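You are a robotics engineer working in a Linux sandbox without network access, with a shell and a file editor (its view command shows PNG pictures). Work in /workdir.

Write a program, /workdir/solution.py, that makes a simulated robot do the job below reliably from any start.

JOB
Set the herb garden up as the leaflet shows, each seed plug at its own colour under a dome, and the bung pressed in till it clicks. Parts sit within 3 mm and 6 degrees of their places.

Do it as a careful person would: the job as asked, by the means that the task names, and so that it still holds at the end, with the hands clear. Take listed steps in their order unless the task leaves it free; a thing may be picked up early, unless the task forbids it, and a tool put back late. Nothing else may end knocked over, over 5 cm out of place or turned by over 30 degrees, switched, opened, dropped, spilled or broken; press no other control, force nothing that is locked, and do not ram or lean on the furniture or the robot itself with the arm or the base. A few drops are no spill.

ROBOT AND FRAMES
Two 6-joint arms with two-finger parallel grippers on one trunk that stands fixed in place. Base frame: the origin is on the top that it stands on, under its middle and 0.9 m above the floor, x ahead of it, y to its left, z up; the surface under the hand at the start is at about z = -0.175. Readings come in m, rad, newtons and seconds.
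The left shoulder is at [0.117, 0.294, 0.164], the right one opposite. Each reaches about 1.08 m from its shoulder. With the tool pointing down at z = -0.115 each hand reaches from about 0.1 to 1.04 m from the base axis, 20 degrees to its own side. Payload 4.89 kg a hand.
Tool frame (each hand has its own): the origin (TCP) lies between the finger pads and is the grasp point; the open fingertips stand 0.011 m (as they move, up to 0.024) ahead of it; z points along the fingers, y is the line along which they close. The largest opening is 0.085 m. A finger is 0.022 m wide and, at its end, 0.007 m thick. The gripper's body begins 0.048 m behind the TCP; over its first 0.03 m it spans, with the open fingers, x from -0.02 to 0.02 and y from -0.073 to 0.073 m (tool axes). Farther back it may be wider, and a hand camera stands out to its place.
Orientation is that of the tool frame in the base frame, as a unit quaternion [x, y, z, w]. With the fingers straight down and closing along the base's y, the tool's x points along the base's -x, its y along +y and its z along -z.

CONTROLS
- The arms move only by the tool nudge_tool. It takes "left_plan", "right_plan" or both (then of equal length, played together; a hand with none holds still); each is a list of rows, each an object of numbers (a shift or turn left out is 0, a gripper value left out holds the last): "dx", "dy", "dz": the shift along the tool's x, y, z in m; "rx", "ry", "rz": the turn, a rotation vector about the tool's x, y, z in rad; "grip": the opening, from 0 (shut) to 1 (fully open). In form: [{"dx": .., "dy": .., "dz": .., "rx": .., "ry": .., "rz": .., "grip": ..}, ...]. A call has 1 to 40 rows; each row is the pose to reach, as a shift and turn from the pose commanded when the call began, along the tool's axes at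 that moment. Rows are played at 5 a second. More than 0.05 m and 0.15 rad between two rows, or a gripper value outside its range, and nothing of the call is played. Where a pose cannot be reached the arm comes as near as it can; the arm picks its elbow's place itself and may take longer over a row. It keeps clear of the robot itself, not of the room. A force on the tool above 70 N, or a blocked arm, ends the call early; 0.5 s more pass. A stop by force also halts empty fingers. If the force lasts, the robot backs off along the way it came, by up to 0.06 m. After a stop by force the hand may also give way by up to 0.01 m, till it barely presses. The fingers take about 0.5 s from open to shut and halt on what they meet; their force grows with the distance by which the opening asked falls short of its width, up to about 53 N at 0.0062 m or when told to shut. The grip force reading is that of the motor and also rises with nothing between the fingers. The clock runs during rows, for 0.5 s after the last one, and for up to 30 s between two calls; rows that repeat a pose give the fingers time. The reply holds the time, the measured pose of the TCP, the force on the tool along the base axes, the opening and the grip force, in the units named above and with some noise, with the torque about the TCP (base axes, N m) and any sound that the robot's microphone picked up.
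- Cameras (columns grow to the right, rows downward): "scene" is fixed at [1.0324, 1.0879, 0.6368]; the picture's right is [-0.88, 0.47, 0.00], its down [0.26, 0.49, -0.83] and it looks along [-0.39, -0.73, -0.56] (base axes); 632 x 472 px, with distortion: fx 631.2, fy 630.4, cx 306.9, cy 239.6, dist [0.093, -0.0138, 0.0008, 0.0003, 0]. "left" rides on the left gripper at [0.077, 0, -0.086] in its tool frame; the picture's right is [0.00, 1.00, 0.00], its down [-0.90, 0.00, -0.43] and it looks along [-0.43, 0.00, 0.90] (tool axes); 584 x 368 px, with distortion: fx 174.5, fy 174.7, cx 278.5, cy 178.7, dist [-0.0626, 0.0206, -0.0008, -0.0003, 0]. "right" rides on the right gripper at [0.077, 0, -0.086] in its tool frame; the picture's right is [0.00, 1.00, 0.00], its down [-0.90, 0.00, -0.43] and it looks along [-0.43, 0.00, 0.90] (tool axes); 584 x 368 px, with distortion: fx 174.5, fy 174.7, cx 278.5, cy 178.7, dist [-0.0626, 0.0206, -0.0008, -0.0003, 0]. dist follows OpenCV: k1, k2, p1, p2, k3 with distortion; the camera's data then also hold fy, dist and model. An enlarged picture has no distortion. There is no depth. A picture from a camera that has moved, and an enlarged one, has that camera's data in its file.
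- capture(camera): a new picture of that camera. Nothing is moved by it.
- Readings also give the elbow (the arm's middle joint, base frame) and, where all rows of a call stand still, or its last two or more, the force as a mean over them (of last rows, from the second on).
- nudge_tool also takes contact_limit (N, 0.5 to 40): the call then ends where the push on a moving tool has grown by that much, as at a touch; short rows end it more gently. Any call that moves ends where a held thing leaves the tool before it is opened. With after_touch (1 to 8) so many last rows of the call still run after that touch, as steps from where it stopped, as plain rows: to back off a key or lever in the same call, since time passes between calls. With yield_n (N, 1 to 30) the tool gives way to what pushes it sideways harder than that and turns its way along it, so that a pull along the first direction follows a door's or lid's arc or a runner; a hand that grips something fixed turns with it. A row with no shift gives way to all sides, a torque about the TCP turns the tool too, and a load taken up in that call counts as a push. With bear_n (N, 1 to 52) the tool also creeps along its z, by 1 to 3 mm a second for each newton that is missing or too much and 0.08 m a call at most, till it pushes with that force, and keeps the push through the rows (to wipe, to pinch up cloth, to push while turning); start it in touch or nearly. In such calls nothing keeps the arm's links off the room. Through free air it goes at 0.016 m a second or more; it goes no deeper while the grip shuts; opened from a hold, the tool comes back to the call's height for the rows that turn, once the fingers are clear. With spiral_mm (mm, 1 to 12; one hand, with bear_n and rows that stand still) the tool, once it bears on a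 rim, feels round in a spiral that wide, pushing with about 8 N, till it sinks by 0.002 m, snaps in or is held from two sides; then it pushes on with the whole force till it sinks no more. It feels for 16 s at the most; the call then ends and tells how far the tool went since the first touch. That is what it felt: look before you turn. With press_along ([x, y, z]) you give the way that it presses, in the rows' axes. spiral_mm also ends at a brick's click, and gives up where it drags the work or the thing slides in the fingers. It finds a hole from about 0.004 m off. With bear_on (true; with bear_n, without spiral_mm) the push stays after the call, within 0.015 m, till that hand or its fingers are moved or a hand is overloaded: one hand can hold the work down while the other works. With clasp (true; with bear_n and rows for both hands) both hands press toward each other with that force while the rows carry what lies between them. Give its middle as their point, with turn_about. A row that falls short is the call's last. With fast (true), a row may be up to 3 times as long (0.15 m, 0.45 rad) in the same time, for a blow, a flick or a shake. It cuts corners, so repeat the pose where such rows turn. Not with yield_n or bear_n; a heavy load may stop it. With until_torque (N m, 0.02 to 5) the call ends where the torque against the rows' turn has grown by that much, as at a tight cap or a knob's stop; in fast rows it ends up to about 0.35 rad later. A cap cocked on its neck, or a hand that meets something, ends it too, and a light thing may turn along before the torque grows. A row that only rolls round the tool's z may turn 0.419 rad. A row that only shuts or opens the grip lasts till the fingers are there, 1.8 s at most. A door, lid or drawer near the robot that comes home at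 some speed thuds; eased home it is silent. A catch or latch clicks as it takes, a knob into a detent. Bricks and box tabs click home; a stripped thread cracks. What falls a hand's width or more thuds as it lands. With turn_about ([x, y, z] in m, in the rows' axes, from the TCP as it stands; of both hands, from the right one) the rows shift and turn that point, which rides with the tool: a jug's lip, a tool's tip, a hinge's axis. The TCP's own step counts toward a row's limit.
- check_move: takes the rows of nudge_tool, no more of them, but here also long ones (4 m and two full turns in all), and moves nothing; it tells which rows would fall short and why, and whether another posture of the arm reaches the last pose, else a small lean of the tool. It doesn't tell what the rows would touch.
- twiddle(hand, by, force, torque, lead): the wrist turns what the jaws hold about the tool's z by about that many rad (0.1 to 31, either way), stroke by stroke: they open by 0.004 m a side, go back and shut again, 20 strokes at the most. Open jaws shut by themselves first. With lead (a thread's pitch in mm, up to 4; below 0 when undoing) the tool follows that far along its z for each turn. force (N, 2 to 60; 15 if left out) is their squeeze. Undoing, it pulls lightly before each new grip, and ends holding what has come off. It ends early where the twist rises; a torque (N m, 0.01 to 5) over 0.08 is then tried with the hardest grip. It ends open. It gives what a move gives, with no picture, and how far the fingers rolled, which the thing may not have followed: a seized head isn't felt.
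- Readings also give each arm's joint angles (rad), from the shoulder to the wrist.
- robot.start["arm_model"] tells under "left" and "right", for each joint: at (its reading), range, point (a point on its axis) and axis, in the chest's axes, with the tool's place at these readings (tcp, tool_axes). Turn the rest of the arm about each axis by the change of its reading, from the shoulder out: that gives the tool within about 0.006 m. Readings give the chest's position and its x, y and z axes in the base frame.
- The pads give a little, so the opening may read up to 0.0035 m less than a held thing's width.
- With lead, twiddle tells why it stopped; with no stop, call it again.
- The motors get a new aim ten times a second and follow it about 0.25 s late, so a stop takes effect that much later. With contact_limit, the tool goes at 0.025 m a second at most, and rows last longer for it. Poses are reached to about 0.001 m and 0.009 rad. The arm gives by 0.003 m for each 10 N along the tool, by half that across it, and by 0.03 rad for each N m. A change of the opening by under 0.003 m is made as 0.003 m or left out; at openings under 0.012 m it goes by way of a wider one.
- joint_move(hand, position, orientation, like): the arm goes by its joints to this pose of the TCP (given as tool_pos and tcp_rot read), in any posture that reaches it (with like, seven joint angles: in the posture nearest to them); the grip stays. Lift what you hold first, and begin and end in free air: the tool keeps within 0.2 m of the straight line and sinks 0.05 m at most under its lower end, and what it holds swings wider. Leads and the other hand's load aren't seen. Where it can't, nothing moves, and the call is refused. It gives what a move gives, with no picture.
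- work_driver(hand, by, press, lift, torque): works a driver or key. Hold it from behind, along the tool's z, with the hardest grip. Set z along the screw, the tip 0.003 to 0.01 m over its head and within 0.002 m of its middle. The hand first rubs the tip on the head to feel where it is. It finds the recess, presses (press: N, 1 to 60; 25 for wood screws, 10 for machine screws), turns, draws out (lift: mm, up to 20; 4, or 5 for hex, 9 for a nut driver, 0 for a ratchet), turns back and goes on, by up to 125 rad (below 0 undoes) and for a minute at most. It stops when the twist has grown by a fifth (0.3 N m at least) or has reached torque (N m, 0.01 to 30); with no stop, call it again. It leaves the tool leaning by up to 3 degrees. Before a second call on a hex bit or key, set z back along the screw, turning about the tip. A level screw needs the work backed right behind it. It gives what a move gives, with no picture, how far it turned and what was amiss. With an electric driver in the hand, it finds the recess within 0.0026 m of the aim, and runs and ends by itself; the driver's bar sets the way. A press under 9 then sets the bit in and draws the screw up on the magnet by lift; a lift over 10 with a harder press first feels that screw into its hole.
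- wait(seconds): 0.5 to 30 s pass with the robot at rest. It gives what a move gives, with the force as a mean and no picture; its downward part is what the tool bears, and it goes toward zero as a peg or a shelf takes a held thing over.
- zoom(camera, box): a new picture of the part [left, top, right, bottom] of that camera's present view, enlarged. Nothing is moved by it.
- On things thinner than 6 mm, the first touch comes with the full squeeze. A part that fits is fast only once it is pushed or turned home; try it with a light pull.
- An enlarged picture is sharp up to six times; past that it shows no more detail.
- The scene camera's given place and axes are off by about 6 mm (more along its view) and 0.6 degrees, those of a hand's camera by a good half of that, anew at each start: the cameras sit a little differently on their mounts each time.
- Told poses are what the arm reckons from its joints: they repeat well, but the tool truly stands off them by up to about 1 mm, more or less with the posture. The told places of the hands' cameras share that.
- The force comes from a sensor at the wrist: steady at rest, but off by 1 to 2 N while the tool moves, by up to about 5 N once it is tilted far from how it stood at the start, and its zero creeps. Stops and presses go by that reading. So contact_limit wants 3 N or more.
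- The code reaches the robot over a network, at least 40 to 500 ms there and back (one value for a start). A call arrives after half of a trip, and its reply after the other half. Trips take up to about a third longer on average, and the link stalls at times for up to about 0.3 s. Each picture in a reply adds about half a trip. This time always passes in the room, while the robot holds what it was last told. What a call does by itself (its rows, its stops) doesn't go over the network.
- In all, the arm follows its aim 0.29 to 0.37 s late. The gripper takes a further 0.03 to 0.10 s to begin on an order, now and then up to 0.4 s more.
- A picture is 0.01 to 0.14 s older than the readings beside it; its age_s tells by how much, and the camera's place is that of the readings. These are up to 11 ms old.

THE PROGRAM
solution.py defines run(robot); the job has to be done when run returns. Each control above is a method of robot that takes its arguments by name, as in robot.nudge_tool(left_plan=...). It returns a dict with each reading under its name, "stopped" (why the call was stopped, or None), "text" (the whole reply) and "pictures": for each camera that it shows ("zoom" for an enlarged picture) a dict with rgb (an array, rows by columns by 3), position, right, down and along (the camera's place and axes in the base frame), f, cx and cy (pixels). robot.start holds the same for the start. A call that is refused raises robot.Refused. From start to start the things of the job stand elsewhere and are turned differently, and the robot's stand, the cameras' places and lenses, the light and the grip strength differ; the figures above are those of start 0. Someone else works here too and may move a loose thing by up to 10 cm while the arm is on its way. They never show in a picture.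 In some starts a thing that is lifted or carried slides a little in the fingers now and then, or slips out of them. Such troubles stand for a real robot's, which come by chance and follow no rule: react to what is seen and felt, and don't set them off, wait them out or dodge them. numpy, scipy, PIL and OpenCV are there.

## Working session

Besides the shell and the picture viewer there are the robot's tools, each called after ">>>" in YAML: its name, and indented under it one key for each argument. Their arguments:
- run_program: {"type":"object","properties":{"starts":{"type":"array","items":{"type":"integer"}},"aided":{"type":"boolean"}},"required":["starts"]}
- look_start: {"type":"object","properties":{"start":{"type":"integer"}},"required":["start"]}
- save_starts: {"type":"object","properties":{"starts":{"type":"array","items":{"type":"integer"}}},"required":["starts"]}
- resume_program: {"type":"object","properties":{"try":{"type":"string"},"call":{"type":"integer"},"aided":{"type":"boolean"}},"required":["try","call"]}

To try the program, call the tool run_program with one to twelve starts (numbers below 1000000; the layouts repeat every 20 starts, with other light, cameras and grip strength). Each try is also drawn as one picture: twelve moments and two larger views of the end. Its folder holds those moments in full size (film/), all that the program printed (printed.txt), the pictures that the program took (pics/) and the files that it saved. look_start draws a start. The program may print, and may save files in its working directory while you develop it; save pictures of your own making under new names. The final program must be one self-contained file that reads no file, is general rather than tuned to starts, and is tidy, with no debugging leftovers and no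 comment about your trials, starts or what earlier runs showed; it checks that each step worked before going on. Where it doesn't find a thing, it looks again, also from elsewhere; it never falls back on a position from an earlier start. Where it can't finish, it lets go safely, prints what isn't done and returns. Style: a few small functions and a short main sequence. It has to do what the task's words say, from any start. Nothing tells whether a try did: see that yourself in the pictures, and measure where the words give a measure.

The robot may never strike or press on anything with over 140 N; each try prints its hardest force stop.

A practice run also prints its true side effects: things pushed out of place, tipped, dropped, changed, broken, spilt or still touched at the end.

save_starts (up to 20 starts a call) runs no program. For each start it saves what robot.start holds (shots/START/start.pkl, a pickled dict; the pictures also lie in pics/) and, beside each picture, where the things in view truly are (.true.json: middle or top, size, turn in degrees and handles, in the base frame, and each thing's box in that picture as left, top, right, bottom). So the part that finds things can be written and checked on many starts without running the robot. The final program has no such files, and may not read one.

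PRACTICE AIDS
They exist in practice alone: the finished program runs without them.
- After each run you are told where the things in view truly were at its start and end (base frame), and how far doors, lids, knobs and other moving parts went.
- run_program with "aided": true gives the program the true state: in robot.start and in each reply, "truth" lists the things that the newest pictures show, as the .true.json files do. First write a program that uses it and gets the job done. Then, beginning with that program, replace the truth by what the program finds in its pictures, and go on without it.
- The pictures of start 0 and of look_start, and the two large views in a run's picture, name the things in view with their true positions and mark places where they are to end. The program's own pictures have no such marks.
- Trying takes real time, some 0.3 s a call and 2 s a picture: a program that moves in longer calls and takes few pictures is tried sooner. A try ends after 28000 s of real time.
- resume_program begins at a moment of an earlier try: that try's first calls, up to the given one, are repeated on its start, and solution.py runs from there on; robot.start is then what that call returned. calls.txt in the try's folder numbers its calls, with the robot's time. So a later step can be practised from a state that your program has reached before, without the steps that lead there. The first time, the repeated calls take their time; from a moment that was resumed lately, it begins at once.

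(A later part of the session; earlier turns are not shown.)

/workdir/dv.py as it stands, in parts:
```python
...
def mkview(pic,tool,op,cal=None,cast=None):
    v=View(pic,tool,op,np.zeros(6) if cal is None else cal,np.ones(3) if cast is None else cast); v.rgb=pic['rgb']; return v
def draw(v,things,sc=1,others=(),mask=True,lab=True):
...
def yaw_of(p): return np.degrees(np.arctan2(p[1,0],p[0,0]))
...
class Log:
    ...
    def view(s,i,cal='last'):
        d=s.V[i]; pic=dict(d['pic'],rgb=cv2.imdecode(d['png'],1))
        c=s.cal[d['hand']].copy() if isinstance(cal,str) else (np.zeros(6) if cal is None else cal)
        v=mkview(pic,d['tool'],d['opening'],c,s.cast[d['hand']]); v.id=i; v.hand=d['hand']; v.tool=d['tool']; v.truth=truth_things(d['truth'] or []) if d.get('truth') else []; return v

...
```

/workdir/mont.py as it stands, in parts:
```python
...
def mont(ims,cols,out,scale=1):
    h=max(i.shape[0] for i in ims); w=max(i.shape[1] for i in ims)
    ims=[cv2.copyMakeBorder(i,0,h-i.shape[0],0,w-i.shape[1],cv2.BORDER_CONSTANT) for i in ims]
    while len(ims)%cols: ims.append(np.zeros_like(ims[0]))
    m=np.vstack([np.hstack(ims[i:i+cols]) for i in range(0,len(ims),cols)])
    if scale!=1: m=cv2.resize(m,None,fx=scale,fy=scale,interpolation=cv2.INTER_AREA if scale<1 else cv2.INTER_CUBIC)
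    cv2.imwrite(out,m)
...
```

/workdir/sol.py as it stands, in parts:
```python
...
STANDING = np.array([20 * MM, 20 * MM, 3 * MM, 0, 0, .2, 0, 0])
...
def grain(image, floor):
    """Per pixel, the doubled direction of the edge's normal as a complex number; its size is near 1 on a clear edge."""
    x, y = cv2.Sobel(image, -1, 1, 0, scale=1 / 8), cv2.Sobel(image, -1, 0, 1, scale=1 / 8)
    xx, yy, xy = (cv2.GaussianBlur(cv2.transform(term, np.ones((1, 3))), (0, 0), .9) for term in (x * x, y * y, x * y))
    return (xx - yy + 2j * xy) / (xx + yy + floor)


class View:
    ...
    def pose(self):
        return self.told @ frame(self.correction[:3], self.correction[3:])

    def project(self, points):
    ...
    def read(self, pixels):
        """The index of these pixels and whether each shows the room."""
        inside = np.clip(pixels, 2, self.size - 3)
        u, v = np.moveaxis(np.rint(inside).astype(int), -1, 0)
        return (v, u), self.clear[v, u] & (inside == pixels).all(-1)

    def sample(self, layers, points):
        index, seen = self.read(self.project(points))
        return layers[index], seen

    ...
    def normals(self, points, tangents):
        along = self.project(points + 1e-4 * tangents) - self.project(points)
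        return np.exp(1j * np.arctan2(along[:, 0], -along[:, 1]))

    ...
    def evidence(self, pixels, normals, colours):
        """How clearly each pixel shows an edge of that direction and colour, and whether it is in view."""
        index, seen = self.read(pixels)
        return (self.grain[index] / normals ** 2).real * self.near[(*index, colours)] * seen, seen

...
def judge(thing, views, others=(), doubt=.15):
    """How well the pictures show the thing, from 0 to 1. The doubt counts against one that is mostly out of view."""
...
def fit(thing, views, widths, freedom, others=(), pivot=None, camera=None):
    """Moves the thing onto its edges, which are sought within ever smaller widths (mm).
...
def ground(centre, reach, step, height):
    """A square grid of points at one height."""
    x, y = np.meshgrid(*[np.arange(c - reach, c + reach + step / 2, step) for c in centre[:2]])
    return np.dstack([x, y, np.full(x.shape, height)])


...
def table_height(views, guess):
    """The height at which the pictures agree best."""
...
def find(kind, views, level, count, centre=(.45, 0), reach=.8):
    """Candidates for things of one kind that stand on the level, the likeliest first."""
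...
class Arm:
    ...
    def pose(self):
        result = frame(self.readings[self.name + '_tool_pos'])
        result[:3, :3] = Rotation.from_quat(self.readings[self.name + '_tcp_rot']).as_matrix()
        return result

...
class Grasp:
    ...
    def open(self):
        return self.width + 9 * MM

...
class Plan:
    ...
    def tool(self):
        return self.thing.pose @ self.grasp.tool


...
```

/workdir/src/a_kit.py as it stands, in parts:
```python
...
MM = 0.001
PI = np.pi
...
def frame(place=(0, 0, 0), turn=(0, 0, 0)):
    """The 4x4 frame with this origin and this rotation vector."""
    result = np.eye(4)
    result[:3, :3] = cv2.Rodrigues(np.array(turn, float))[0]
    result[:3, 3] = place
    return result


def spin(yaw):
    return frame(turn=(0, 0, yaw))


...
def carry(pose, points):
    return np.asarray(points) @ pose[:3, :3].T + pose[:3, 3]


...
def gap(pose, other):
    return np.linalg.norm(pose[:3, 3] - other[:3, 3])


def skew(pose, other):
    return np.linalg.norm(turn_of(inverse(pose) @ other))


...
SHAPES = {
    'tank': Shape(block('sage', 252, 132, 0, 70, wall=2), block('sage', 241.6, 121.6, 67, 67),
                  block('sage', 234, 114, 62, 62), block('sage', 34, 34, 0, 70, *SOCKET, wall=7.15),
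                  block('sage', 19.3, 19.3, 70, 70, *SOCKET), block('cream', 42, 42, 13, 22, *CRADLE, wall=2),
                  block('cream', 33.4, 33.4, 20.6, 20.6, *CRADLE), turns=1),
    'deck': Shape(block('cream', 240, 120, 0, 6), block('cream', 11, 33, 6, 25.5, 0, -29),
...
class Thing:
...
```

```bash
cd /workdir && cat mont.py && cat > t1.py <<'E'
from dv import *
import sys
L=Log(sys.argv[1]); idx=list(map(int,sys.argv[2:]))
ims=[]
for i in idx:
    v=L.view(i); im=np.ascontiguousarray(v.rgb[...,::-1]); cv2.putText(im,str(i)+v.hand,(5,20),0,.6,(0,255,255),2); ims.append(cv2.resize(im,(584,368)))
while len(ims)%3: ims.append(ims[0]*0)
cv2.imwrite('v/a.png',np.vstack([np.hstack(ims[k:k+3]) for k in range(0,len(ims),3)]))
E
python3 t1.py 032_start48 0 1 2 3 4 5; grep -h "fit survey leaflet" runs/*/dev.txt | awk '{print $0}' | wc -l; for d in runs/0[23]*; do echo -n "$d "; grep -h "fit survey leaflet" $d/dev.txt | sed 's/.*\] (/(/; s/moved.*//' | tr -d '\n'; echo; done 2>/dev/null | tail -60
```

```text
import sys,cv2,numpy as np
def mont(ims,cols,out,scale=1):
    h=max(i.shape[0] for i in ims); w=max(i.shape[1] for i in ims)
    ims=[cv2.copyMakeBorder(i,0,h-i.shape[0],0,w-i.shape[1],cv2.BORDER_CONSTANT) for i in ims]
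    while len(ims)%cols: ims.append(np.zeros_like(ims[0]))
    m=np.vstack([np.hstack(ims[i:i+cols]) for i in range(0,len(ims),cols)])
    if scale!=1: m=cv2.resize(m,None,fx=scale,fy=scale,interpolation=cv2.INTER_AREA if scale<1 else cv2.INTER_CUBIC)
    cv2.imwrite(out,m)
if __name__=='__main__':
    mont([cv2.imread(f) for f in sys.argv[4:]],int(sys.argv[2]),sys.argv[1],float(sys.argv[3]))
61
runs/020_start11 (497.9 -101.2 2.7) y-90 t59.3 s0.66 
runs/020_start17 (353.1 348.5 -172.0) y90 t59.3 s0.65 
runs/021_start10 (350.7 148.8 -177.5) y90 t59.3 s0.59 
runs/021_start11 (498.3 -100.6 0.1) y-90 t59.3 s0.67 
runs/021_start12 
runs/021_start13 
runs/021_start14 
runs/021_start15 
runs/021_start16 (354.1 250.8 -173.1) y90 t59.3 s0.61 
runs/021_start18 
runs/021_start19 
runs/021_start6 (350.2 251.8 -170.6) y90 t59.3 s0.59 
runs/021_start8 (350.9 149.1 -176.5) y90 t59.3 s0.49 
runs/021_start9 (352.3 251.7 -177.0) y91 t59.3 s0.55 
runs/022_start31 (500.0 -98.7 -2.8) y-90 t59.3 s0.65 
runs/022_start32 (352.3 200.0 -176.0) y90 t59.3 s0.60 
runs/022_start33 (351.3 250.9 -173.6) y90 t59.3 s0.58 
runs/022_start34 (353.2 151.7 -168.8) y90 t59.3 s0.52 
runs/023_start26 (349.6 249.1 -178.1) y90 t59.3 s0.56 
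runs/023_start28 (352.0 149.0 -175.8) y90 t59.3 s0.61 
runs/023_start29 (353.1 248.7 -172.9) y90 t59.3 s0.59 
runs/023_start51 (497.2 -100.6 4.4) y-90 t59.3 s0.67 
runs/024_start30 (350.0 151.4 -176.9) y89 t59.3 s0.58 
runs/024_start35 (352.4 202.0 -174.2) y90 t59.3 s0.60 
runs/024_start36 (351.4 250.4 -175.8) y90 t59.3 s0.57 
runs/024_start71 (496.5 -100.4 2.1) y-90 t59.3 s0.62 
runs/025_start23 (350.5 250.5 -177.0) y90 t59.3 s0.61 
runs/025_start38 (353.1 151.3 -174.6) y90 t59.3 s0.59 
runs/025_start39 
runs/025_start56 (350.2 248.4 -179.7) y90 t59.3 s0.57 
runs/029_start1023 (349.9 252.3 -180.4) y89 t59.3 s0.56 
runs/029_start1043 
runs/029_start1055 (348.1 200.3 -183.3) y90 t59.3 s0.52 
runs/029_start39 (349.8 249.6 -183.0) y89 t59.3 s0.52 
runs/030_start20 (346.1 251.4 -180.8) y91 t59.3 s0.56 
runs/030_start21 (351.4 147.3 -174.0) y90 t59.3 s0.59 
runs/030_start22 (350.7 200.3 -175.3) y89 t59.3 s0.57 
runs/030_start24 (352.3 250.2 -175.6) y90 t59.3 s0.58 
runs/031_start25 (351.8 201.6 -176.4) y90 t59.3 s0.52 
runs/031_start27 (352.2 148.4 -174.7) y91 t59.3 s0.55 
runs/031_start37 (353.0 348.9 -169.4) y89 t59.3 s0.54 
runs/031_start91 (497.4 -99.0 0.6) y-90 t59.3 s0.68 
runs/032_start111 (497.0 -101.3 -0.7) y-90 t59.3 s0.69 
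runs/032_start48 (676.5 175.7 -181.4) y90 t59.3 s0.26 
runs/032_start54 (351.6 150.3 -180.9) y90 t59.3 s0.55 
runs/032_start76 (354.5 251.7 -171.9) y90 t59.3 s0.54 
```

View /workdir/v/a.png

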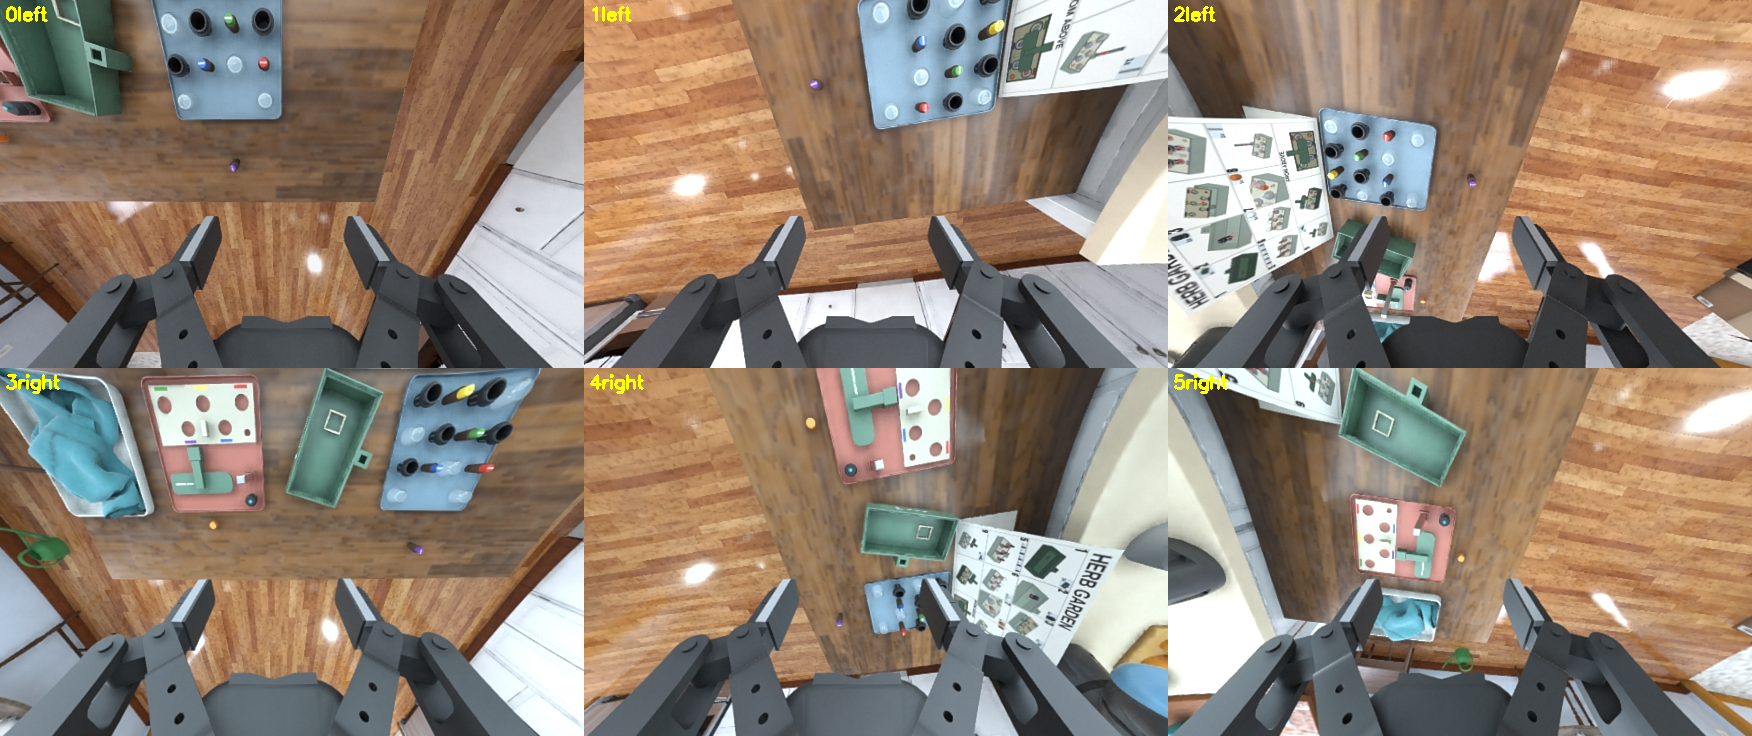

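```bash
cd /workdir && cat > t2.py <<'E'
from dv import *
import sys
for r in sys.argv[1:]:
    L=Log(r); L.cast={h:np.ones(3) for h in L.cast}
    vs=[L.view(i,None) for i in range(6)]
    t0=time.time(); lev=table_height(vs,vs[0].tool[2,3]-.1-.32)-4*MM
    F=find('leaflet',vs,lev,20)
    print(r,round(lev*1000),'%.0fs'%(time.time()-t0),' | '.join('%s y%.0f %.2f'%((t.pose[:3,3]*1000).round(),yaw_of(t.pose),t.score) for t in F[:5]))
E
python3 t2.py 032_start48 029_start1043 025_start39 021_start8 021_start12 021_start13
```

```text
032_start48 -175 16s [ 682.  327. -175.] y90 0.23 | [ 681.  333. -175.] y90 0.23 | [ 677.  177. -175.] y96 0.23 | [ 678.  192. -178.] y90 0.18 | [ 493. -350. -176.] y-99 0.17
029_start1043 -174 12s [ 763.  158. -174.] y87 0.24 | [ 150.  -86. -174.] y-91 0.22 | [ 776. -152. -172.] y86 0.21 | [ 741. -262. -176.] y86 0.21 | [ 435.  106. -173.] y-88 0.20
025_start39 -180 16s [ 347.  250. -184.] y90 0.53 | [  35. -148. -179.] y-90 0.21 | [ 102. -146. -180.] y-88 0.21 | [ 336.  252. -180.] y-91 0.21 | [ 476. -177. -176.] y92 0.20
021_start8 -178 14s [ 349.  149. -176.] y90 0.50 | [ 104. -269. -179.] y-90 0.28 | [ 384. -294. -178.] y86 0.22 | [ 336.  301. -177.] y-89 0.19 | [ 287.  -77. -178.] y-89 0.16Traceback (most recent call last):
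  File "/workdir/t2.py", line 4, in <module>
    L=Log(r); L.cast={h:np.ones(3) for h in L.cast}
  File "/workdir/dv.py", line 34, in __init__
    s.dir=glob.glob(f'/workdir/runs/{run}*')[0]; s.L=pickle.load(open(s.dir+'/log.pkl','rb')); s.V=s.L['views']; s.fits=s.L['fits']
                                                                 ~~~~^^^^^^^^^^^^^^^^^^^^^^^
FileNotFoundError: [Errno 2] No such file or directory: '/workdir/runs/021_start12/log.pkl'
```

```bash
cd /workdir && python3 t1.py 032_start111 17 18 19 20 21 22; cp v/a.png v/b.png; sed -n 76,86p runs/032_start111/calls.txt | cut -c1-300
```

```text
76 274.5 s nudge_tool
77 276.1 s nudge_tool
78 277.6 s nudge_tool
79 279.1 s nudge_tool
80 282.5 s nudge_tool
81 284.0 s nudge_tool
82 285.5 s nudge_tool
83 287.4 s nudge_tool
84 288.9 s nudge_tool
85 292.1 s nudge_tool
86 293.5 s nudge_tool
```

View /workdir/runs/032_start111/film.png

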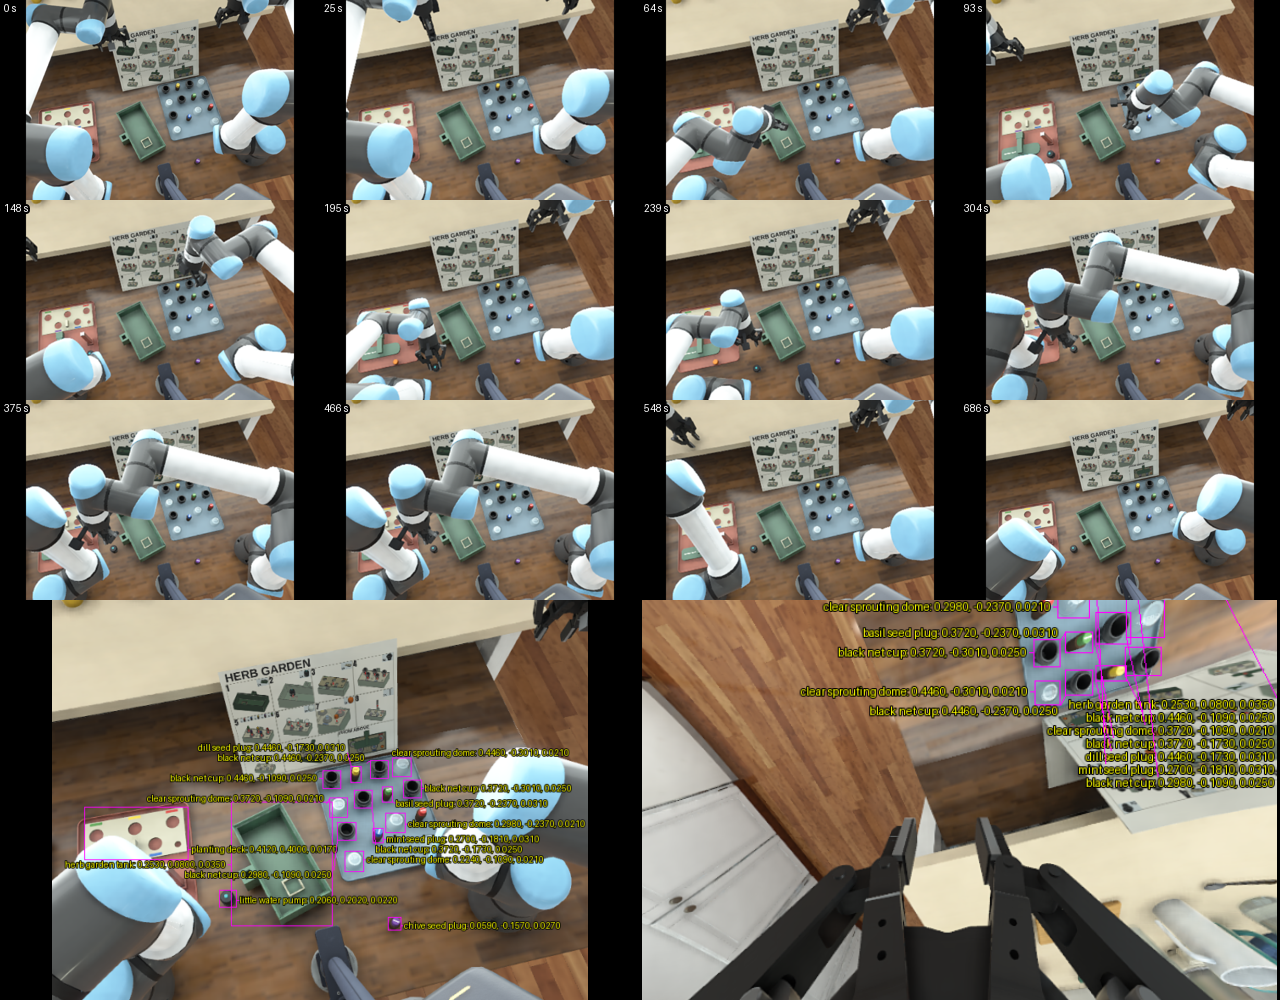

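```bash
cd /workdir && cat > t3.py <<'E'
from dv import *
import sys, sol
ims=[]
for r,y in (('032_start48',.15),('029_start1043',.25),('021_start8',.15)):
    L=Log(r); L.cast={h:np.ones(3) for h in L.cast}
    vs=[L.view(i,None) for i in range(6)]
    shape=SHAPES['leaflet']
    t=Thing('leaflet',frame((.351,y,-.175),(0,0,PI/2))@shape.stance)
    print(r,'judge',judge(t,vs), 'fit',fit(t,vs,(20,12,8,4),STANDING).score,t.pose[:3,3])
    F0=sol.fit; got=[]
    sol.fit=lambda th,*a,**k: got.append(th.pose.copy())
    sol.find('leaflet',vs,-.175,2000); sol.fit=F0
    print(len(got),[(i,(p[:2,3]*1000).round(),round(yaw_of(p))) for i,p in enumerate(got) if gap(p,t.pose)<.15 and skew(p,t.pose)<.2][:8])
    print([((p[:2,3]*1000).round().tolist(),round(yaw_of(p))) for p in got[:20]])
    if r!='021_start8': ims+=[draw(v,[t]) for v in vs]
mont(ims,3,'v/a.png')
E
python3 t3.py; cat fake.py | head -80
```

```text
032_start48 judge 0.4391344311114772 fit 0.49438552150135856 [ 0.35815918  0.14909127 -0.17324715]
284 [(37, array([361., 109.]), 96)]
[([685.0, 325.0], 92), ([685.0, 208.0], 89), ([685.0, 370.0], 92), ([343.0, -35.0], -96), ([631.0, -278.0], 89), ([460.0, -179.0], 107), ([487.0, -260.0], 96), ([352.0, 109.0], -82), ([505.0, -287.0], -91), ([667.0, 10.0], 79), ([640.0, -152.0], 81), ([343.0, 361.0], -91), ([649.0, -98.0], 83), ([172.0, -260.0], -85), ([496.0, -332.0], -94), ([685.0, 127.0], 98), ([163.0, -143.0], -87), ([145.0, -197.0], -78), ([352.0, 37.0], -100), ([505.0, 334.0], -89)]
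029_start1043 judge 0.5587426358203513 fit 0.5626561696058294 [ 0.34898476  0.24960755 -0.17678592]
251 [(24, array([352., 253.]), 90), (188, array([433., 262.]), 87)]
[([280.0, -188.0], -96), ([433.0, -35.0], 90), ([460.0, -152.0], 98), ([478.0, -152.0], -93), ([316.0, 1.0], -100), ([802.0, -62.0], 85), ([775.0, 154.0], 87), ([793.0, -170.0], 85), ([343.0, 235.0], -89), ([766.0, 262.0], 92), ([262.0, -305.0], -84), ([793.0, -107.0], 89), ([343.0, 199.0], -87), ([766.0, 217.0], 90), ([784.0, 46.0], 94), ([766.0, 352.0], 94), ([136.0, -188.0], -85), ([784.0, -269.0], 89), ([442.0, 262.0], -91), ([136.0, -80.0], -98)]
021_start8 judge 0.4750836018395852 fit 0.5001962133023874 [ 0.34947259  0.14912454 -0.17539879]
314 [(6, array([352., 136.]), 89)]
[([388.0, -197.0], 89), ([388.0, -35.0], 101), ([397.0, -143.0], 92), ([397.0, -287.0], 81), ([109.0, -98.0], -91), ([289.0, -62.0], -91), ([352.0, 136.0], 89), ([100.0, -179.0], -82), ([496.0, 262.0], -89), ([496.0, 226.0], -87), ([343.0, 199.0], -91), ([289.0, -98.0], -89), ([253.0, -269.0], -87), ([496.0, 325.0], -89), ([568.0, -278.0], 92), ([289.0, -179.0], -89), ([118.0, -287.0], -82), ([505.0, 343.0], 94), ([568.0, -557.0], -24), ([568.0, -332.0], 90)]
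from dv import *
class Fake:
    Refused=Exception
    def __init__(s,start): s.start=pickle.load(open(f'/workdir/shots/{start%20}/start.pkl','rb'))
def bench_of(L,e,start):
    b=Bench(Fake(start)); b.level=e['level']; b.built=[Thing(k,p.copy(),.7) for k,p in e['built']]; b.loose=[Thing(k,p.copy(),.7) for k,p in e['loose']]
    b.scenery=[Thing('leaflet',f['pose'],f['score']) for f in L.fits if f['kind']=='leaflet' and f['who']=='survey']
    for arm in b.arms:
        rests=[frame(arm.base*(1,1,0),(0,0,arm.side*sw))@pointing((.44,0,b.level+.4),0) for sw in(-.2,0,.3,.6,.9)]
        rests=[p for p in rests if b.cost(arm,p,.085,.025)<.5] or rests[:1]
        arm.rests=[(p,arm.balls(p,.085)[0]) for p in rests]
    return b
def parse(t):
    d={}
    for l in t.split('\n'):
        k,_,v=l.partition(': ')
        try: d[k]=eval(v)
        except Exception: pass
    return d
```

View /workdir/v/a.png

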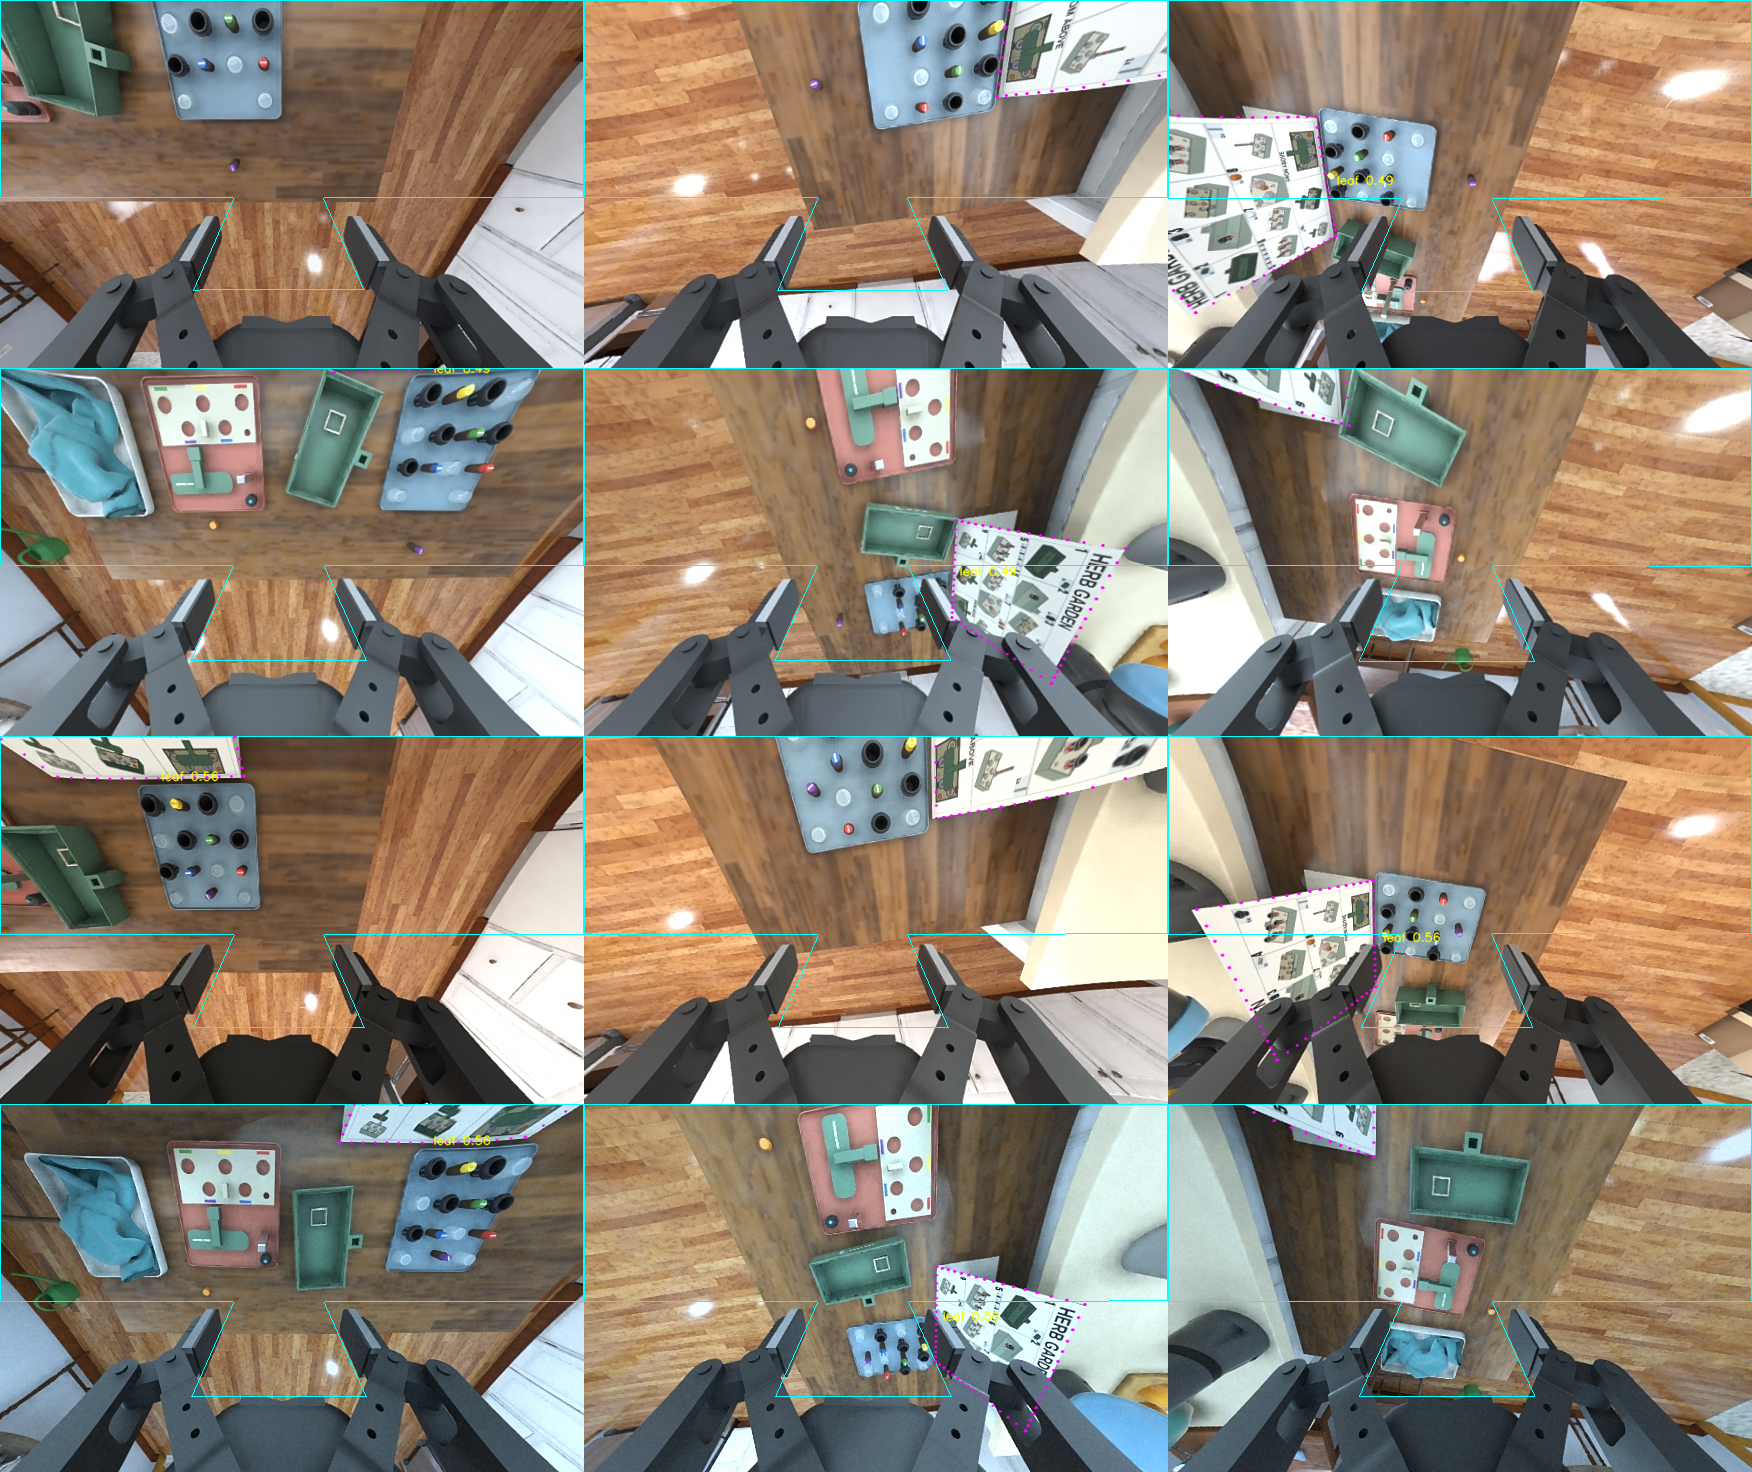

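```bash
cd /workdir && cat > t4.py <<'E'
from dv import *
import sys, sol, os
def find_leaflet(views, level):
    shape, grid = SHAPES['leaflet'], ground((.5, 0), .6, .025, level)
    rim = shape.rims[::4, :3] - shape.middle
    pairs = shape.middle + np.array([.84 * rim, 1.16 * rim])
    whites = [cv2.blur(view.image.min(2), (7, 7)) for view in views]
    turns = [spin(yaw) @ shape.stance for yaw in np.arange(36) * PI / 18]
    def contrast(turn):
        total = count = 0
        for view, white in zip(views, whites):
            shade, seen = view.sample(white, grid[:, :, None, None] + carry(turn, pairs))
            seen = seen.all(2)
            total = total + (np.clip(shade[:, :, 0] - shade[:, :, 1], -40, 40) * seen).sum(-1)
            count = count + seen.sum(-1)
        return total / (count + len(rim))
    scores = np.array([contrast(turn) for turn in turns])
    peaks = np.argwhere(scores == maximum_filter(scores, 5, mode='wrap'))
    peaks = peaks[np.argsort(-scores[tuple(peaks.T)])[:6]]
    out=[]
    for turn,row,column in peaks:
        t=Thing('leaflet',frame(grid[row,column])@turns[turn]); p=t.pose.copy()
        fit(t,views,(40,20,10,5),STANDING); out.append((scores[turn,row,column],p,t))
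    return out
runs=sorted(d.split('/')[1] for d in glob.glob('runs/0[23]*/log.pkl'))
k=int(sys.argv[1]); print(len(SHAPES['leaflet'].rims))
for r in runs[k::2]:
    L=Log(r+'/'); L.cast={h:np.ones(3) for h in L.cast}
    vs=[L.view(i,None) for i in range(6)]
    lev=table_height(vs,vs[0].tool[2,3]-.1-.32)-4*MM; t0=time.time()
    F=find_leaflet(vs,lev)
    print(r,round(lev*1000),'%.0fs'%(time.time()-t0),' | '.join('%.0f %s y%.0f %.2f'%(c,(t.pose[:2,3]*1000).round().astype(int),yaw_of(t.pose),t.score) for c,p,t in F[:3]), 'rest', ' '.join('%.2f'%t.score for c,p,t in F[3:]),flush=True)
E
(OMP_NUM_THREADS=1 python3 t4.py 0 > o0.txt 2>&1 & OMP_NUM_THREADS=1 python3 t4.py 1 > o1.txt 2>&1; wait); cat o0.txt o1.txt
```

```text
124
Traceback (most recent call last):
  File "/workdir/t4.py", line 28, in <module>
    L=Log(r+'/'); L.cast={h:np.ones(3) for h in L.cast}
  File "/workdir/dv.py", line 34, in __init__
    s.dir=glob.glob(f'/workdir/runs/{run}*')[0]; s.L=pickle.load(open(s.dir+'/log.pkl','rb')); s.V=s.L['views']; s.fits=s.L['fits']
                                                                 ~~~~^^^^^^^^^^^^^^^^^^^^^^^
NotADirectoryError: [Errno 20] Not a directory: '/workdir/runs/020_start11/dev.txt/log.pkl'
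124
Traceback (most recent call last):
  File "/workdir/t4.py", line 28, in <module>
    L=Log(r+'/'); L.cast={h:np.ones(3) for h in L.cast}
  File "/workdir/dv.py", line 34, in __init__
    s.dir=glob.glob(f'/workdir/runs/{run}*')[0]; s.L=pickle.load(open(s.dir+'/log.pkl','rb')); s.V=s.L['views']; s.fits=s.L['fits']
                                                                 ~~~~^^^^^^^^^^^^^^^^^^^^^^^
NotADirectoryError: [Errno 20] Not a directory: '/workdir/runs/020_start17/dev.txt/log.pkl'
```

```bash
cd /workdir && sed -i "s|s.dir=glob.glob(f'/workdir/runs/{run}\*')\[0\]|s.dir=sorted(glob.glob(f'/workdir/runs/{run}*'))[0]|" dv.py && sed -i "s|Log(r+'/')|Log(r)|" t4.py && (OMP_NUM_THREADS=1 python3 t4.py 0 > o0.txt 2>&1 & OMP_NUM_THREADS=1 python3 t4.py 1 > o1.txt 2>&1; wait); cat o0.txt o1.txt
```

```text
124
020_start11 4 9s 18 [291 436] y158 0.05 | 18 [660 -94] y99 0.25 | 17 [ 852 -548] y113 0.19 rest 0.09 -0.03 0.15
021_start10 -173 5s 20 [322 153] y98 0.29 | 19 [215 151] y-98 0.15 | 18 [116 112] y-73 0.16 rest 0.12 0.21 0.19
021_start16 -164 7s 20 [167 242] y-85 0.20 | 17 [359 250] y90 0.56 | 17 [190 243] y-135 0.17 rest 0.26 0.11 0.06
021_start8 -178 5s 19 [196 147] y-79 0.10 | 17 [473 195] y21 0.08 | 17 [307 160] y103 0.17 rest 0.01 0.01 0.03
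022_start31 -4 6s 18 [ 757 -281] y7 0.08 | 17 [923 299] y48 0.22 | 17 [925 376] y48 0.25 rest 0.61 0.23 0.17
022_start33 -169 8s 18 [223 258] y-99 0.19 | 17 [ 292 -262] y-134 0.05 | 17 [348 253] y93 0.47 rest 0.13 0.32 0.07
023_start26 -174 7s 19 [176 258] y-93 0.22 | 19 [259 248] y-82 0.05 | 17 [342 250] y91 0.55 rest 0.07 0.13 0.21
023_start29 -170 7s 19 [356 248] y89 0.56 | 17 [187 241] y-85 0.16 | 17 [ 403 -283] y5 0.23 rest 0.10 0.02 0.17
024_start30 -174 6s 18 [188 143] y-87 0.11 | 17 [310 158] y107 0.17 | 15 [ 363 -417] y-98 0.10 rest 0.13 0.05 0.15
024_start36 -173 7s 21 [325 255] y97 0.39 | 18 [161 252] y-88 0.10 | 18 [ 308 -258] y-138 0.02 rest 0.33 0.01 0.08
025_start23 -179 7s 19 [207 263] y-100 0.17 | 17 [152 199] y-21 0.27 | 17 [318 261] y101 0.22 rest 0.00 0.11 0.31
025_start39 -180 7s 21 [177 261] y-95 0.12 | 17 [319 250] y89 0.34 | 16 [465 172] y18 0.09 rest 0.04 0.06 0.02
029_start1023 -177 7s 20 [338 256] y95 0.44 | 18 [253 255] y-88 0.19 | 18 [ 324 -246] y-118 0.09 rest 0.16 -0.02 0.02
029_start1055 -185 7s 19 [181 185] y-84 0.10 | 18 [ 474 -372] y32 0.06 | 17 [252 193] y84 0.32 rest 0.08 0.20 0.12
030_start20 -181 8s 18 [ 328 -216] y-125 0.14 | 18 [ 535 -363] y53 0.13 | 17 [142 258] y-94 0.10 rest 0.32 0.07 0.00
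030_start22 -179 7s 18 [ 341 -327] y-129 0.20 | 16 [487 150] y29 0.15 | 16 [195 189] y-82 0.17 rest 0.10 0.23 0.16
031_start25 -178 8s 18 [476 154] y22 0.18 | 17 [178 201] y-88 0.11 | 17 [ 287 -319] y-142 0.09 rest -0.03 0.50 0.21
031_start37 -158 8s 19 [353 350] y90 0.60 | 17 [146 401] y-175 0.25 | 17 [145 218] y-10 0.23 rest 0.11 0.15 0.11
032_start111 0 6s 17 [ 883 -599] y119 0.24 | 16 [ 913 -538] y33 0.10 | 16 [342 479] y-84 0.10 rest 0.12 0.18 -0.02
032_start54 -181 7s 20 [177 163] y-93 0.09 | 19 [253 135] y-90 0.12 | 18 [343 149] y90 0.51 rest 0.18 0.21 0.10
124
020_start17 -169 9s 23 [351 353] y91 0.59 | 17 [168 111] y15 0.11 | 17 [130 419] y-170 0.15 rest 0.02 0.03 0.04
021_start11 4 6s 18 [255 404] y177 0.14 | 18 [657 -93] y98 0.25 | 17 [ 708 -157] y-180 0.09 rest 0.19 -0.02 0.14
021_start6 -166 6s 21 [325 253] y98 0.30 | 19 [213 262] y-97 0.09 | 16 [146 393] y-163 0.35 rest 0.10 0.25 0.04
021_start9 -179 6s 19 [183 250] y-89 0.25 | 18 [ 401 -338] y8 0.06 | 17 [351 252] y90 0.55 rest 0.19 0.13 0.05
022_start32 -170 7s 19 [219 213] y-102 0.14 | 17 [453 230] y-2 0.09 | 17 [182 112] y-37 0.30 rest 0.14 0.61 0.11
022_start34 -169 7s 18 [268 148] y-89 0.16 | 18 [479  84] y23 0.23 | 17 [224 150] y-91 0.14 rest 0.12 0.23 0.12
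023_start28 -164 7s 21 [259 139] y-77 0.18 | 17 [349 149] y92 0.58 | 16 [ 432 -431] y19 0.21 rest 0.24 0.16 0.14
023_start51 13 8s 20 [ 916 -457] y38 0.13 | 19 [ 918 -579] y24 0.09 | 19 [ 910 -583] y138 0.27 rest 0.27 0.09 0.18
024_start35 -178 7s 21 [178 195] y-93 0.04 | 17 [158 102] y-155 0.16 | 16 [352 200] y90 0.57 rest 0.20 0.33 0.21
024_start71 -3 8s 17 [ 925 -523] y27 0.07 | 17 [ 709 -327] y-6 0.19 | 17 [ 927 -568] y38 0.12 rest 0.16 0.27 0.17
025_start38 -167 8s 18 [286 151] y82 0.23 | 17 [228 155] y-99 0.20 | 17 [ 518 -454] y49 0.08 rest 0.02 0.29 0.06
025_start56 -180 8s 21 [202 263] y-101 0.07 | 19 [193 190] y-48 0.11 | 19 [346 249] y90 0.58 rest 0.24 0.31 0.17
029_start1043 -174 7s 19 [158 247] y-89 0.23 | 18 [317 246] y101 0.27 | 15 [ 456 -311] y-91 0.11 rest 0.17 -0.00 0.02
029_start39 -180 9s 21 [175 262] y-96 0.11 | 16 [471 241] y28 -0.02 | 16 [281 256] y88 0.26 rest 0.12 0.20 0.04
030_start21 -172 6s 22 [186 141] y-88 0.03 | 19 [265 170] y-92 0.05 | 18 [345 150] y91 0.59 rest 0.18 0.21 0.14
030_start24 -179 8s 19 [188 233] y-81 0.06 | 18 [341 253] y95 0.45 | 17 [458 224] y26 0.00 rest 0.10 0.03 0.12
031_start27 -180 8s 18 [ 480 -450] y27 0.07 | 18 [190 148] y-87 0.11 | 17 [ 318 -279] y-128 0.14 rest 0.22 0.20 0.06
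031_start91 5 7s 19 [923 336] y35 0.30 | 18 [ 932 -229] y23 0.32 | 18 [920  48] y144 0.31 rest 0.27 0.10 0.25
032_start48 -175 7s 18 [198 160] y-96 0.21 | 17 [ 493 -450] y33 0.02 | 17 [460 181] y-3 0.25 rest 0.14 0.07 0.00
032_start76 -169 6s 20 [223 253] y-90 0.13 | 17 [ 456 -277] y21 0.05 | 16 [358 253] y91 0.53 rest 0.16 0.09 0.05
```

```bash
cd /workdir && cat > t5.py <<'E'
from dv import *
import sys, sol, os
runs=sorted(d.split('/')[1] for d in glob.glob('runs/0[23]*/log.pkl'))
D={}
for r in runs:
    L=Log(r); L.cast={h:np.ones(3) for h in L.cast}
    vs=[L.view(i,None) for i in range(6)]
    lev=table_height(vs,vs[0].tool[2,3]-.1-.32)-4*MM
    D[r]=(lev,[{k:L.V[i][k] for k in('pic','png','tool','opening')} for i in range(6)])
pickle.dump(D,open('surveys.pkl','wb'))
E
python3 t5.py; cat > t4.py <<'E'
from dv import *
import sys, sol, os
D=pickle.load(open('surveys.pkl','rb'))
Y={0:250,1:150,2:200,3:250,4:250,5:200,6:250,7:150,8:150,9:250,10:150,11:-100,12:200,13:250,14:150,15:200,16:250,17:350,18:150,19:250}
def views_of(r): return [mkview(dict(d['pic'],rgb=cv2.imdecode(d['png'],1)),d['tool'],d['opening']) for d in D[r][1]]
def true_of(r):
    n=int(r.split('start')[1])%20
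    return (frame((.498,-.1,0),(0,0,-PI/2)) if n==11 else frame((.351,Y[n]*MM,-.175),(0,0,PI/2)))@SHAPES['leaflet'].stance
def coarse(views, level, sig, floor, step=.02, ny=60, every=4):
    shape, grid = SHAPES['leaflet'], ground((.5, 0), .6, step, level)
    rim = shape.rims[shape.rims[:,2]==0][::every]
    fields = [grain(cv2.GaussianBlur(view.image,(0,0),sig), floor) for view in views]
    mid = carry(shape.stance, shape.middle)*(1,1,0)
    turns = [spin(yaw) @ frame(-mid) @ shape.stance for yaw in np.arange(ny) * 2*PI / ny]
    def support(turn):
        total = count = 0
        points = (grid[:, :, None] + carry(turn, rim[:,:3])); tangents = rim[:,3:6]@turn[:3,:3].T+0*points
        points=points.reshape(-1,3); tangents=tangents.reshape(-1,3)
        for view, field in zip(views, fields):
            index, seen = view.read(view.project(points))
            e=np.zeros(len(points)); idx=(index[0][seen],index[1][seen])
            e[seen]=(field[idx]/view.normals(points[seen],tangents[seen])**2).real
            total = total + e; count = count + seen
        return total.reshape(*grid.shape[:2],-1).sum(-1) / (count.reshape(*grid.shape[:2],-1).sum(-1) + len(rim))
    scores = np.array([support(turn) for turn in turns])
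    peaks = np.argwhere(scores == maximum_filter(scores, 5, mode='wrap'))
    peaks = peaks[np.argsort(-scores[tuple(peaks.T)])[:200]]
    return [(scores[t,r,c],frame(grid[r,c])@turns[t]) for t,r,c in peaks]
if __name__=='__main__':
  k=int(sys.argv[1])
  for r in ['032_start48','029_start1043','032_start111','030_start20','024_start30','023_start51','025_start38','031_start27'][k::2]:
    vs=views_of(r); T=true_of(r)
    for sig,floor in ((3,8),(5,8),(5,30),(7,8)):
        t0=time.time(); F=coarse(vs,D[r][0],sig,floor)
        ok=[i for i,(s,p) in enumerate(F) if gap(p,T)<.04 and skew(p,T)<.12]
        print(r,sig,floor,'%.0fs'%(time.time()-t0),'rank',ok[:1],'true %.2f'%(F[ok[0]][0] if ok else 0),'false %.2f'%next(s for i,(s,p) in enumerate(F) if i not in ok),flush=True)
E
(OMP_NUM_THREADS=1 python3 t4.py 0 > o0.txt 2>&1 & OMP_NUM_THREADS=1 python3 t4.py 1 > o1.txt 2>&1; wait); cat o0.txt o1.txt
```

```text
032_start48 3 8 4s rank [0] true 0.40 false 0.37
032_start48 5 8 4s rank [11] true 0.30 false 0.36
032_start48 5 30 4s rank [] true 0.00 false 0.28
032_start48 7 8 5s rank [] true 0.00 false 0.35
032_start111 3 8 4s rank [5] true 0.51 false 0.61
032_start111 5 8 4s rank [15] true 0.38 false 0.59
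032_start111 5 30 4s rank [15] true 0.27 false 0.50
032_start111 7 8 6s rank [17] true 0.31 false 0.55
024_start30 3 8 4s rank [0] true 0.46 false 0.42
024_start30 5 8 4s rank [0] true 0.40 false 0.38
024_start30 5 30 4s rank [3] true 0.26 false 0.32
024_start30 7 8 4s rank [2] true 0.32 false 0.36
025_start38 3 8 6s rank [0] true 0.50 false 0.43
025_start38 5 8 5s rank [5] true 0.36 false 0.38
025_start38 5 30 5s rank [7] true 0.25 false 0.29
025_start38 7 8 5s rank [9] true 0.28 false 0.35
029_start1043 3 8 3s rank [0] true 0.53 false 0.42
029_start1043 5 8 3s rank [0] true 0.45 false 0.41
029_start1043 5 30 3s rank [4] true 0.30 false 0.33
029_start1043 7 8 4s rank [3] true 0.38 false 0.38
030_start20 3 8 4s rank [0] true 0.47 false 0.41
030_start20 5 8 4s rank [4] true 0.36 false 0.40
030_start20 5 30 5s rank [5] true 0.26 false 0.30
030_start20 7 8 5s rank [4] true 0.29 false 0.36
023_start51 3 8 4s rank [0] true 0.71 false 0.59
023_start51 5 8 5s rank [0] true 0.61 false 0.60
023_start51 5 30 6s rank [1] true 0.46 false 0.50
023_start51 7 8 6s rank [1] true 0.53 false 0.59
031_start27 3 8 5s rank [0] true 0.43 false 0.42
031_start27 5 8 6s rank [11] true 0.31 false 0.39
031_start27 5 30 5s rank [12] true 0.21 false 0.32
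031_start27 7 8 5s rank [21] true 0.24 false 0.36
```

```bash
cd /workdir && cat > t6.py <<'E'
from t4 import *
def blurred(view,sig,dil):
    view=copy(view); view.grain=grain(cv2.GaussianBlur(view.image,(0,0),sig),4)
    view.near=cv2.dilate(view.near,np.ones((dil,dil),np.uint8)) if dil else np.ones_like(view.near)
    return view
def coarse(views, level, sig, dil, step=.02, ny=60, every=4):
    shape, grid = SHAPES['leaflet'], ground((.5, 0), .6, step, level)
    rim = shape.rims[shape.rims[:,2]==0][::every]
    views=[blurred(v,sig,dil) for v in views]
    mid = carry(shape.stance, shape.middle)*(1,1,0)
    turns = [spin(yaw) @ frame(-mid) @ shape.stance for yaw in np.arange(ny) * 2*PI / ny]
    def support(turn):
        points = (grid[:, :, None] + carry(turn, rim[:,:3])); tangents = rim[:,3:6]@turn[:3,:3].T+0*points
        P=points.reshape(-1,3); tangents=tangents.reshape(-1,3)
        total,count=sum(np.array(v.evidence(v.project(P),v.normals(P,tangents),shape.colours[0])) for v in views).reshape(2,*points.shape[:3]).sum(-1)
        return total/(count+len(rim))
    scores = np.array([support(turn) for turn in turns])
    peaks = np.argwhere(scores == maximum_filter(scores, 5, mode='wrap'))
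    peaks = peaks[np.argsort(-scores[tuple(peaks.T)])[:200]]
    return [(scores[t,r,c],frame(grid[r,c])@turns[t]) for t,r,c in peaks]
if __name__=='__main__':
  k=int(sys.argv[1])
  for r in ['032_start48','029_start1043','032_start111','030_start20','024_start30','023_start51','025_start38','031_start27','031_start91','031_start37'][k::2]:
    vs=views_of(r); T=true_of(r); s=r
    for a in ((3,5,.02,60),(2,5,.02,60),(2,3,.015,72),(2,0,.015,72),(3,5,.015,72)):
        t0=time.time(); F=coarse(vs,D[r][0],*a)
        ok=[i for i,(_,p) in enumerate(F) if gap(p,T)<.04 and skew(p,T)<.12]
        s+=' | %.0fs %s %.2f/%.2f'%(time.time()-t0,ok[:1],(F[ok[0]][0] if ok else 0),next(c for i,(c,p) in enumerate(F) if i not in ok))
    print(s,flush=True)
E
(OMP_NUM_THREADS=1 python3 t6.py 0 > o0.txt 2>&1 & OMP_NUM_THREADS=1 python3 t6.py 1 > o1.txt 2>&1; wait); cat o0.txt o1.txt
```

```text
032_start48 | 7s [0] 0.44/0.39 | 6s [0] 0.47/0.40 | 16s [0] 0.54/0.41 | 17s [0] 0.54/0.47 | 14s [0] 0.49/0.42
032_start111 | 6s [5] 0.55/0.62 | 8s [0] 0.67/0.63 | 17s [0] 0.67/0.62 | 18s [0] 0.67/0.63 | 18s [6] 0.56/0.60
024_start30 | 8s [0] 0.53/0.44 | 8s [0] 0.52/0.47 | 16s [0] 0.68/0.51 | 18s [0] 0.68/0.51 | 16s [0] 0.66/0.50
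025_start38 | 8s [0] 0.54/0.44 | 8s [0] 0.58/0.43 | 18s [0] 0.61/0.44 | 18s [0] 0.61/0.50 | 17s [0] 0.55/0.43
031_start91 | 7s [0] 0.57/0.50 | 8s [0] 0.64/0.50 | 17s [0] 0.64/0.51 | 18s [0] 0.64/0.51 | 16s [0] 0.57/0.50
029_start1043 | 8s [0] 0.54/0.44 | 6s [0] 0.55/0.43 | 15s [0] 0.61/0.43 | 18s [0] 0.61/0.45 | 14s [0] 0.60/0.43
030_start20 | 6s [0] 0.49/0.43 | 8s [0] 0.54/0.43 | 18s [0] 0.59/0.43 | 18s [0] 0.59/0.45 | 17s [0] 0.54/0.43
023_start51 | 8s [0] 0.74/0.62 | 8s [0] 0.78/0.60 | 16s [0] 0.68/0.62 | 18s [0] 0.69/0.63 | 14s [0] 0.67/0.62
031_start27 | 8s [0] 0.45/0.43 | 9s [0] 0.48/0.44 | 18s [0] 0.57/0.45 | 18s [0] 0.58/0.45 | 18s [0] 0.53/0.44
031_start37 | 9s [0] 0.62/0.41 | 8s [0] 0.63/0.42 | 18s [0] 0.73/0.44 | 16s [0] 0.73/0.48 | 16s [0] 0.70/0.42
```

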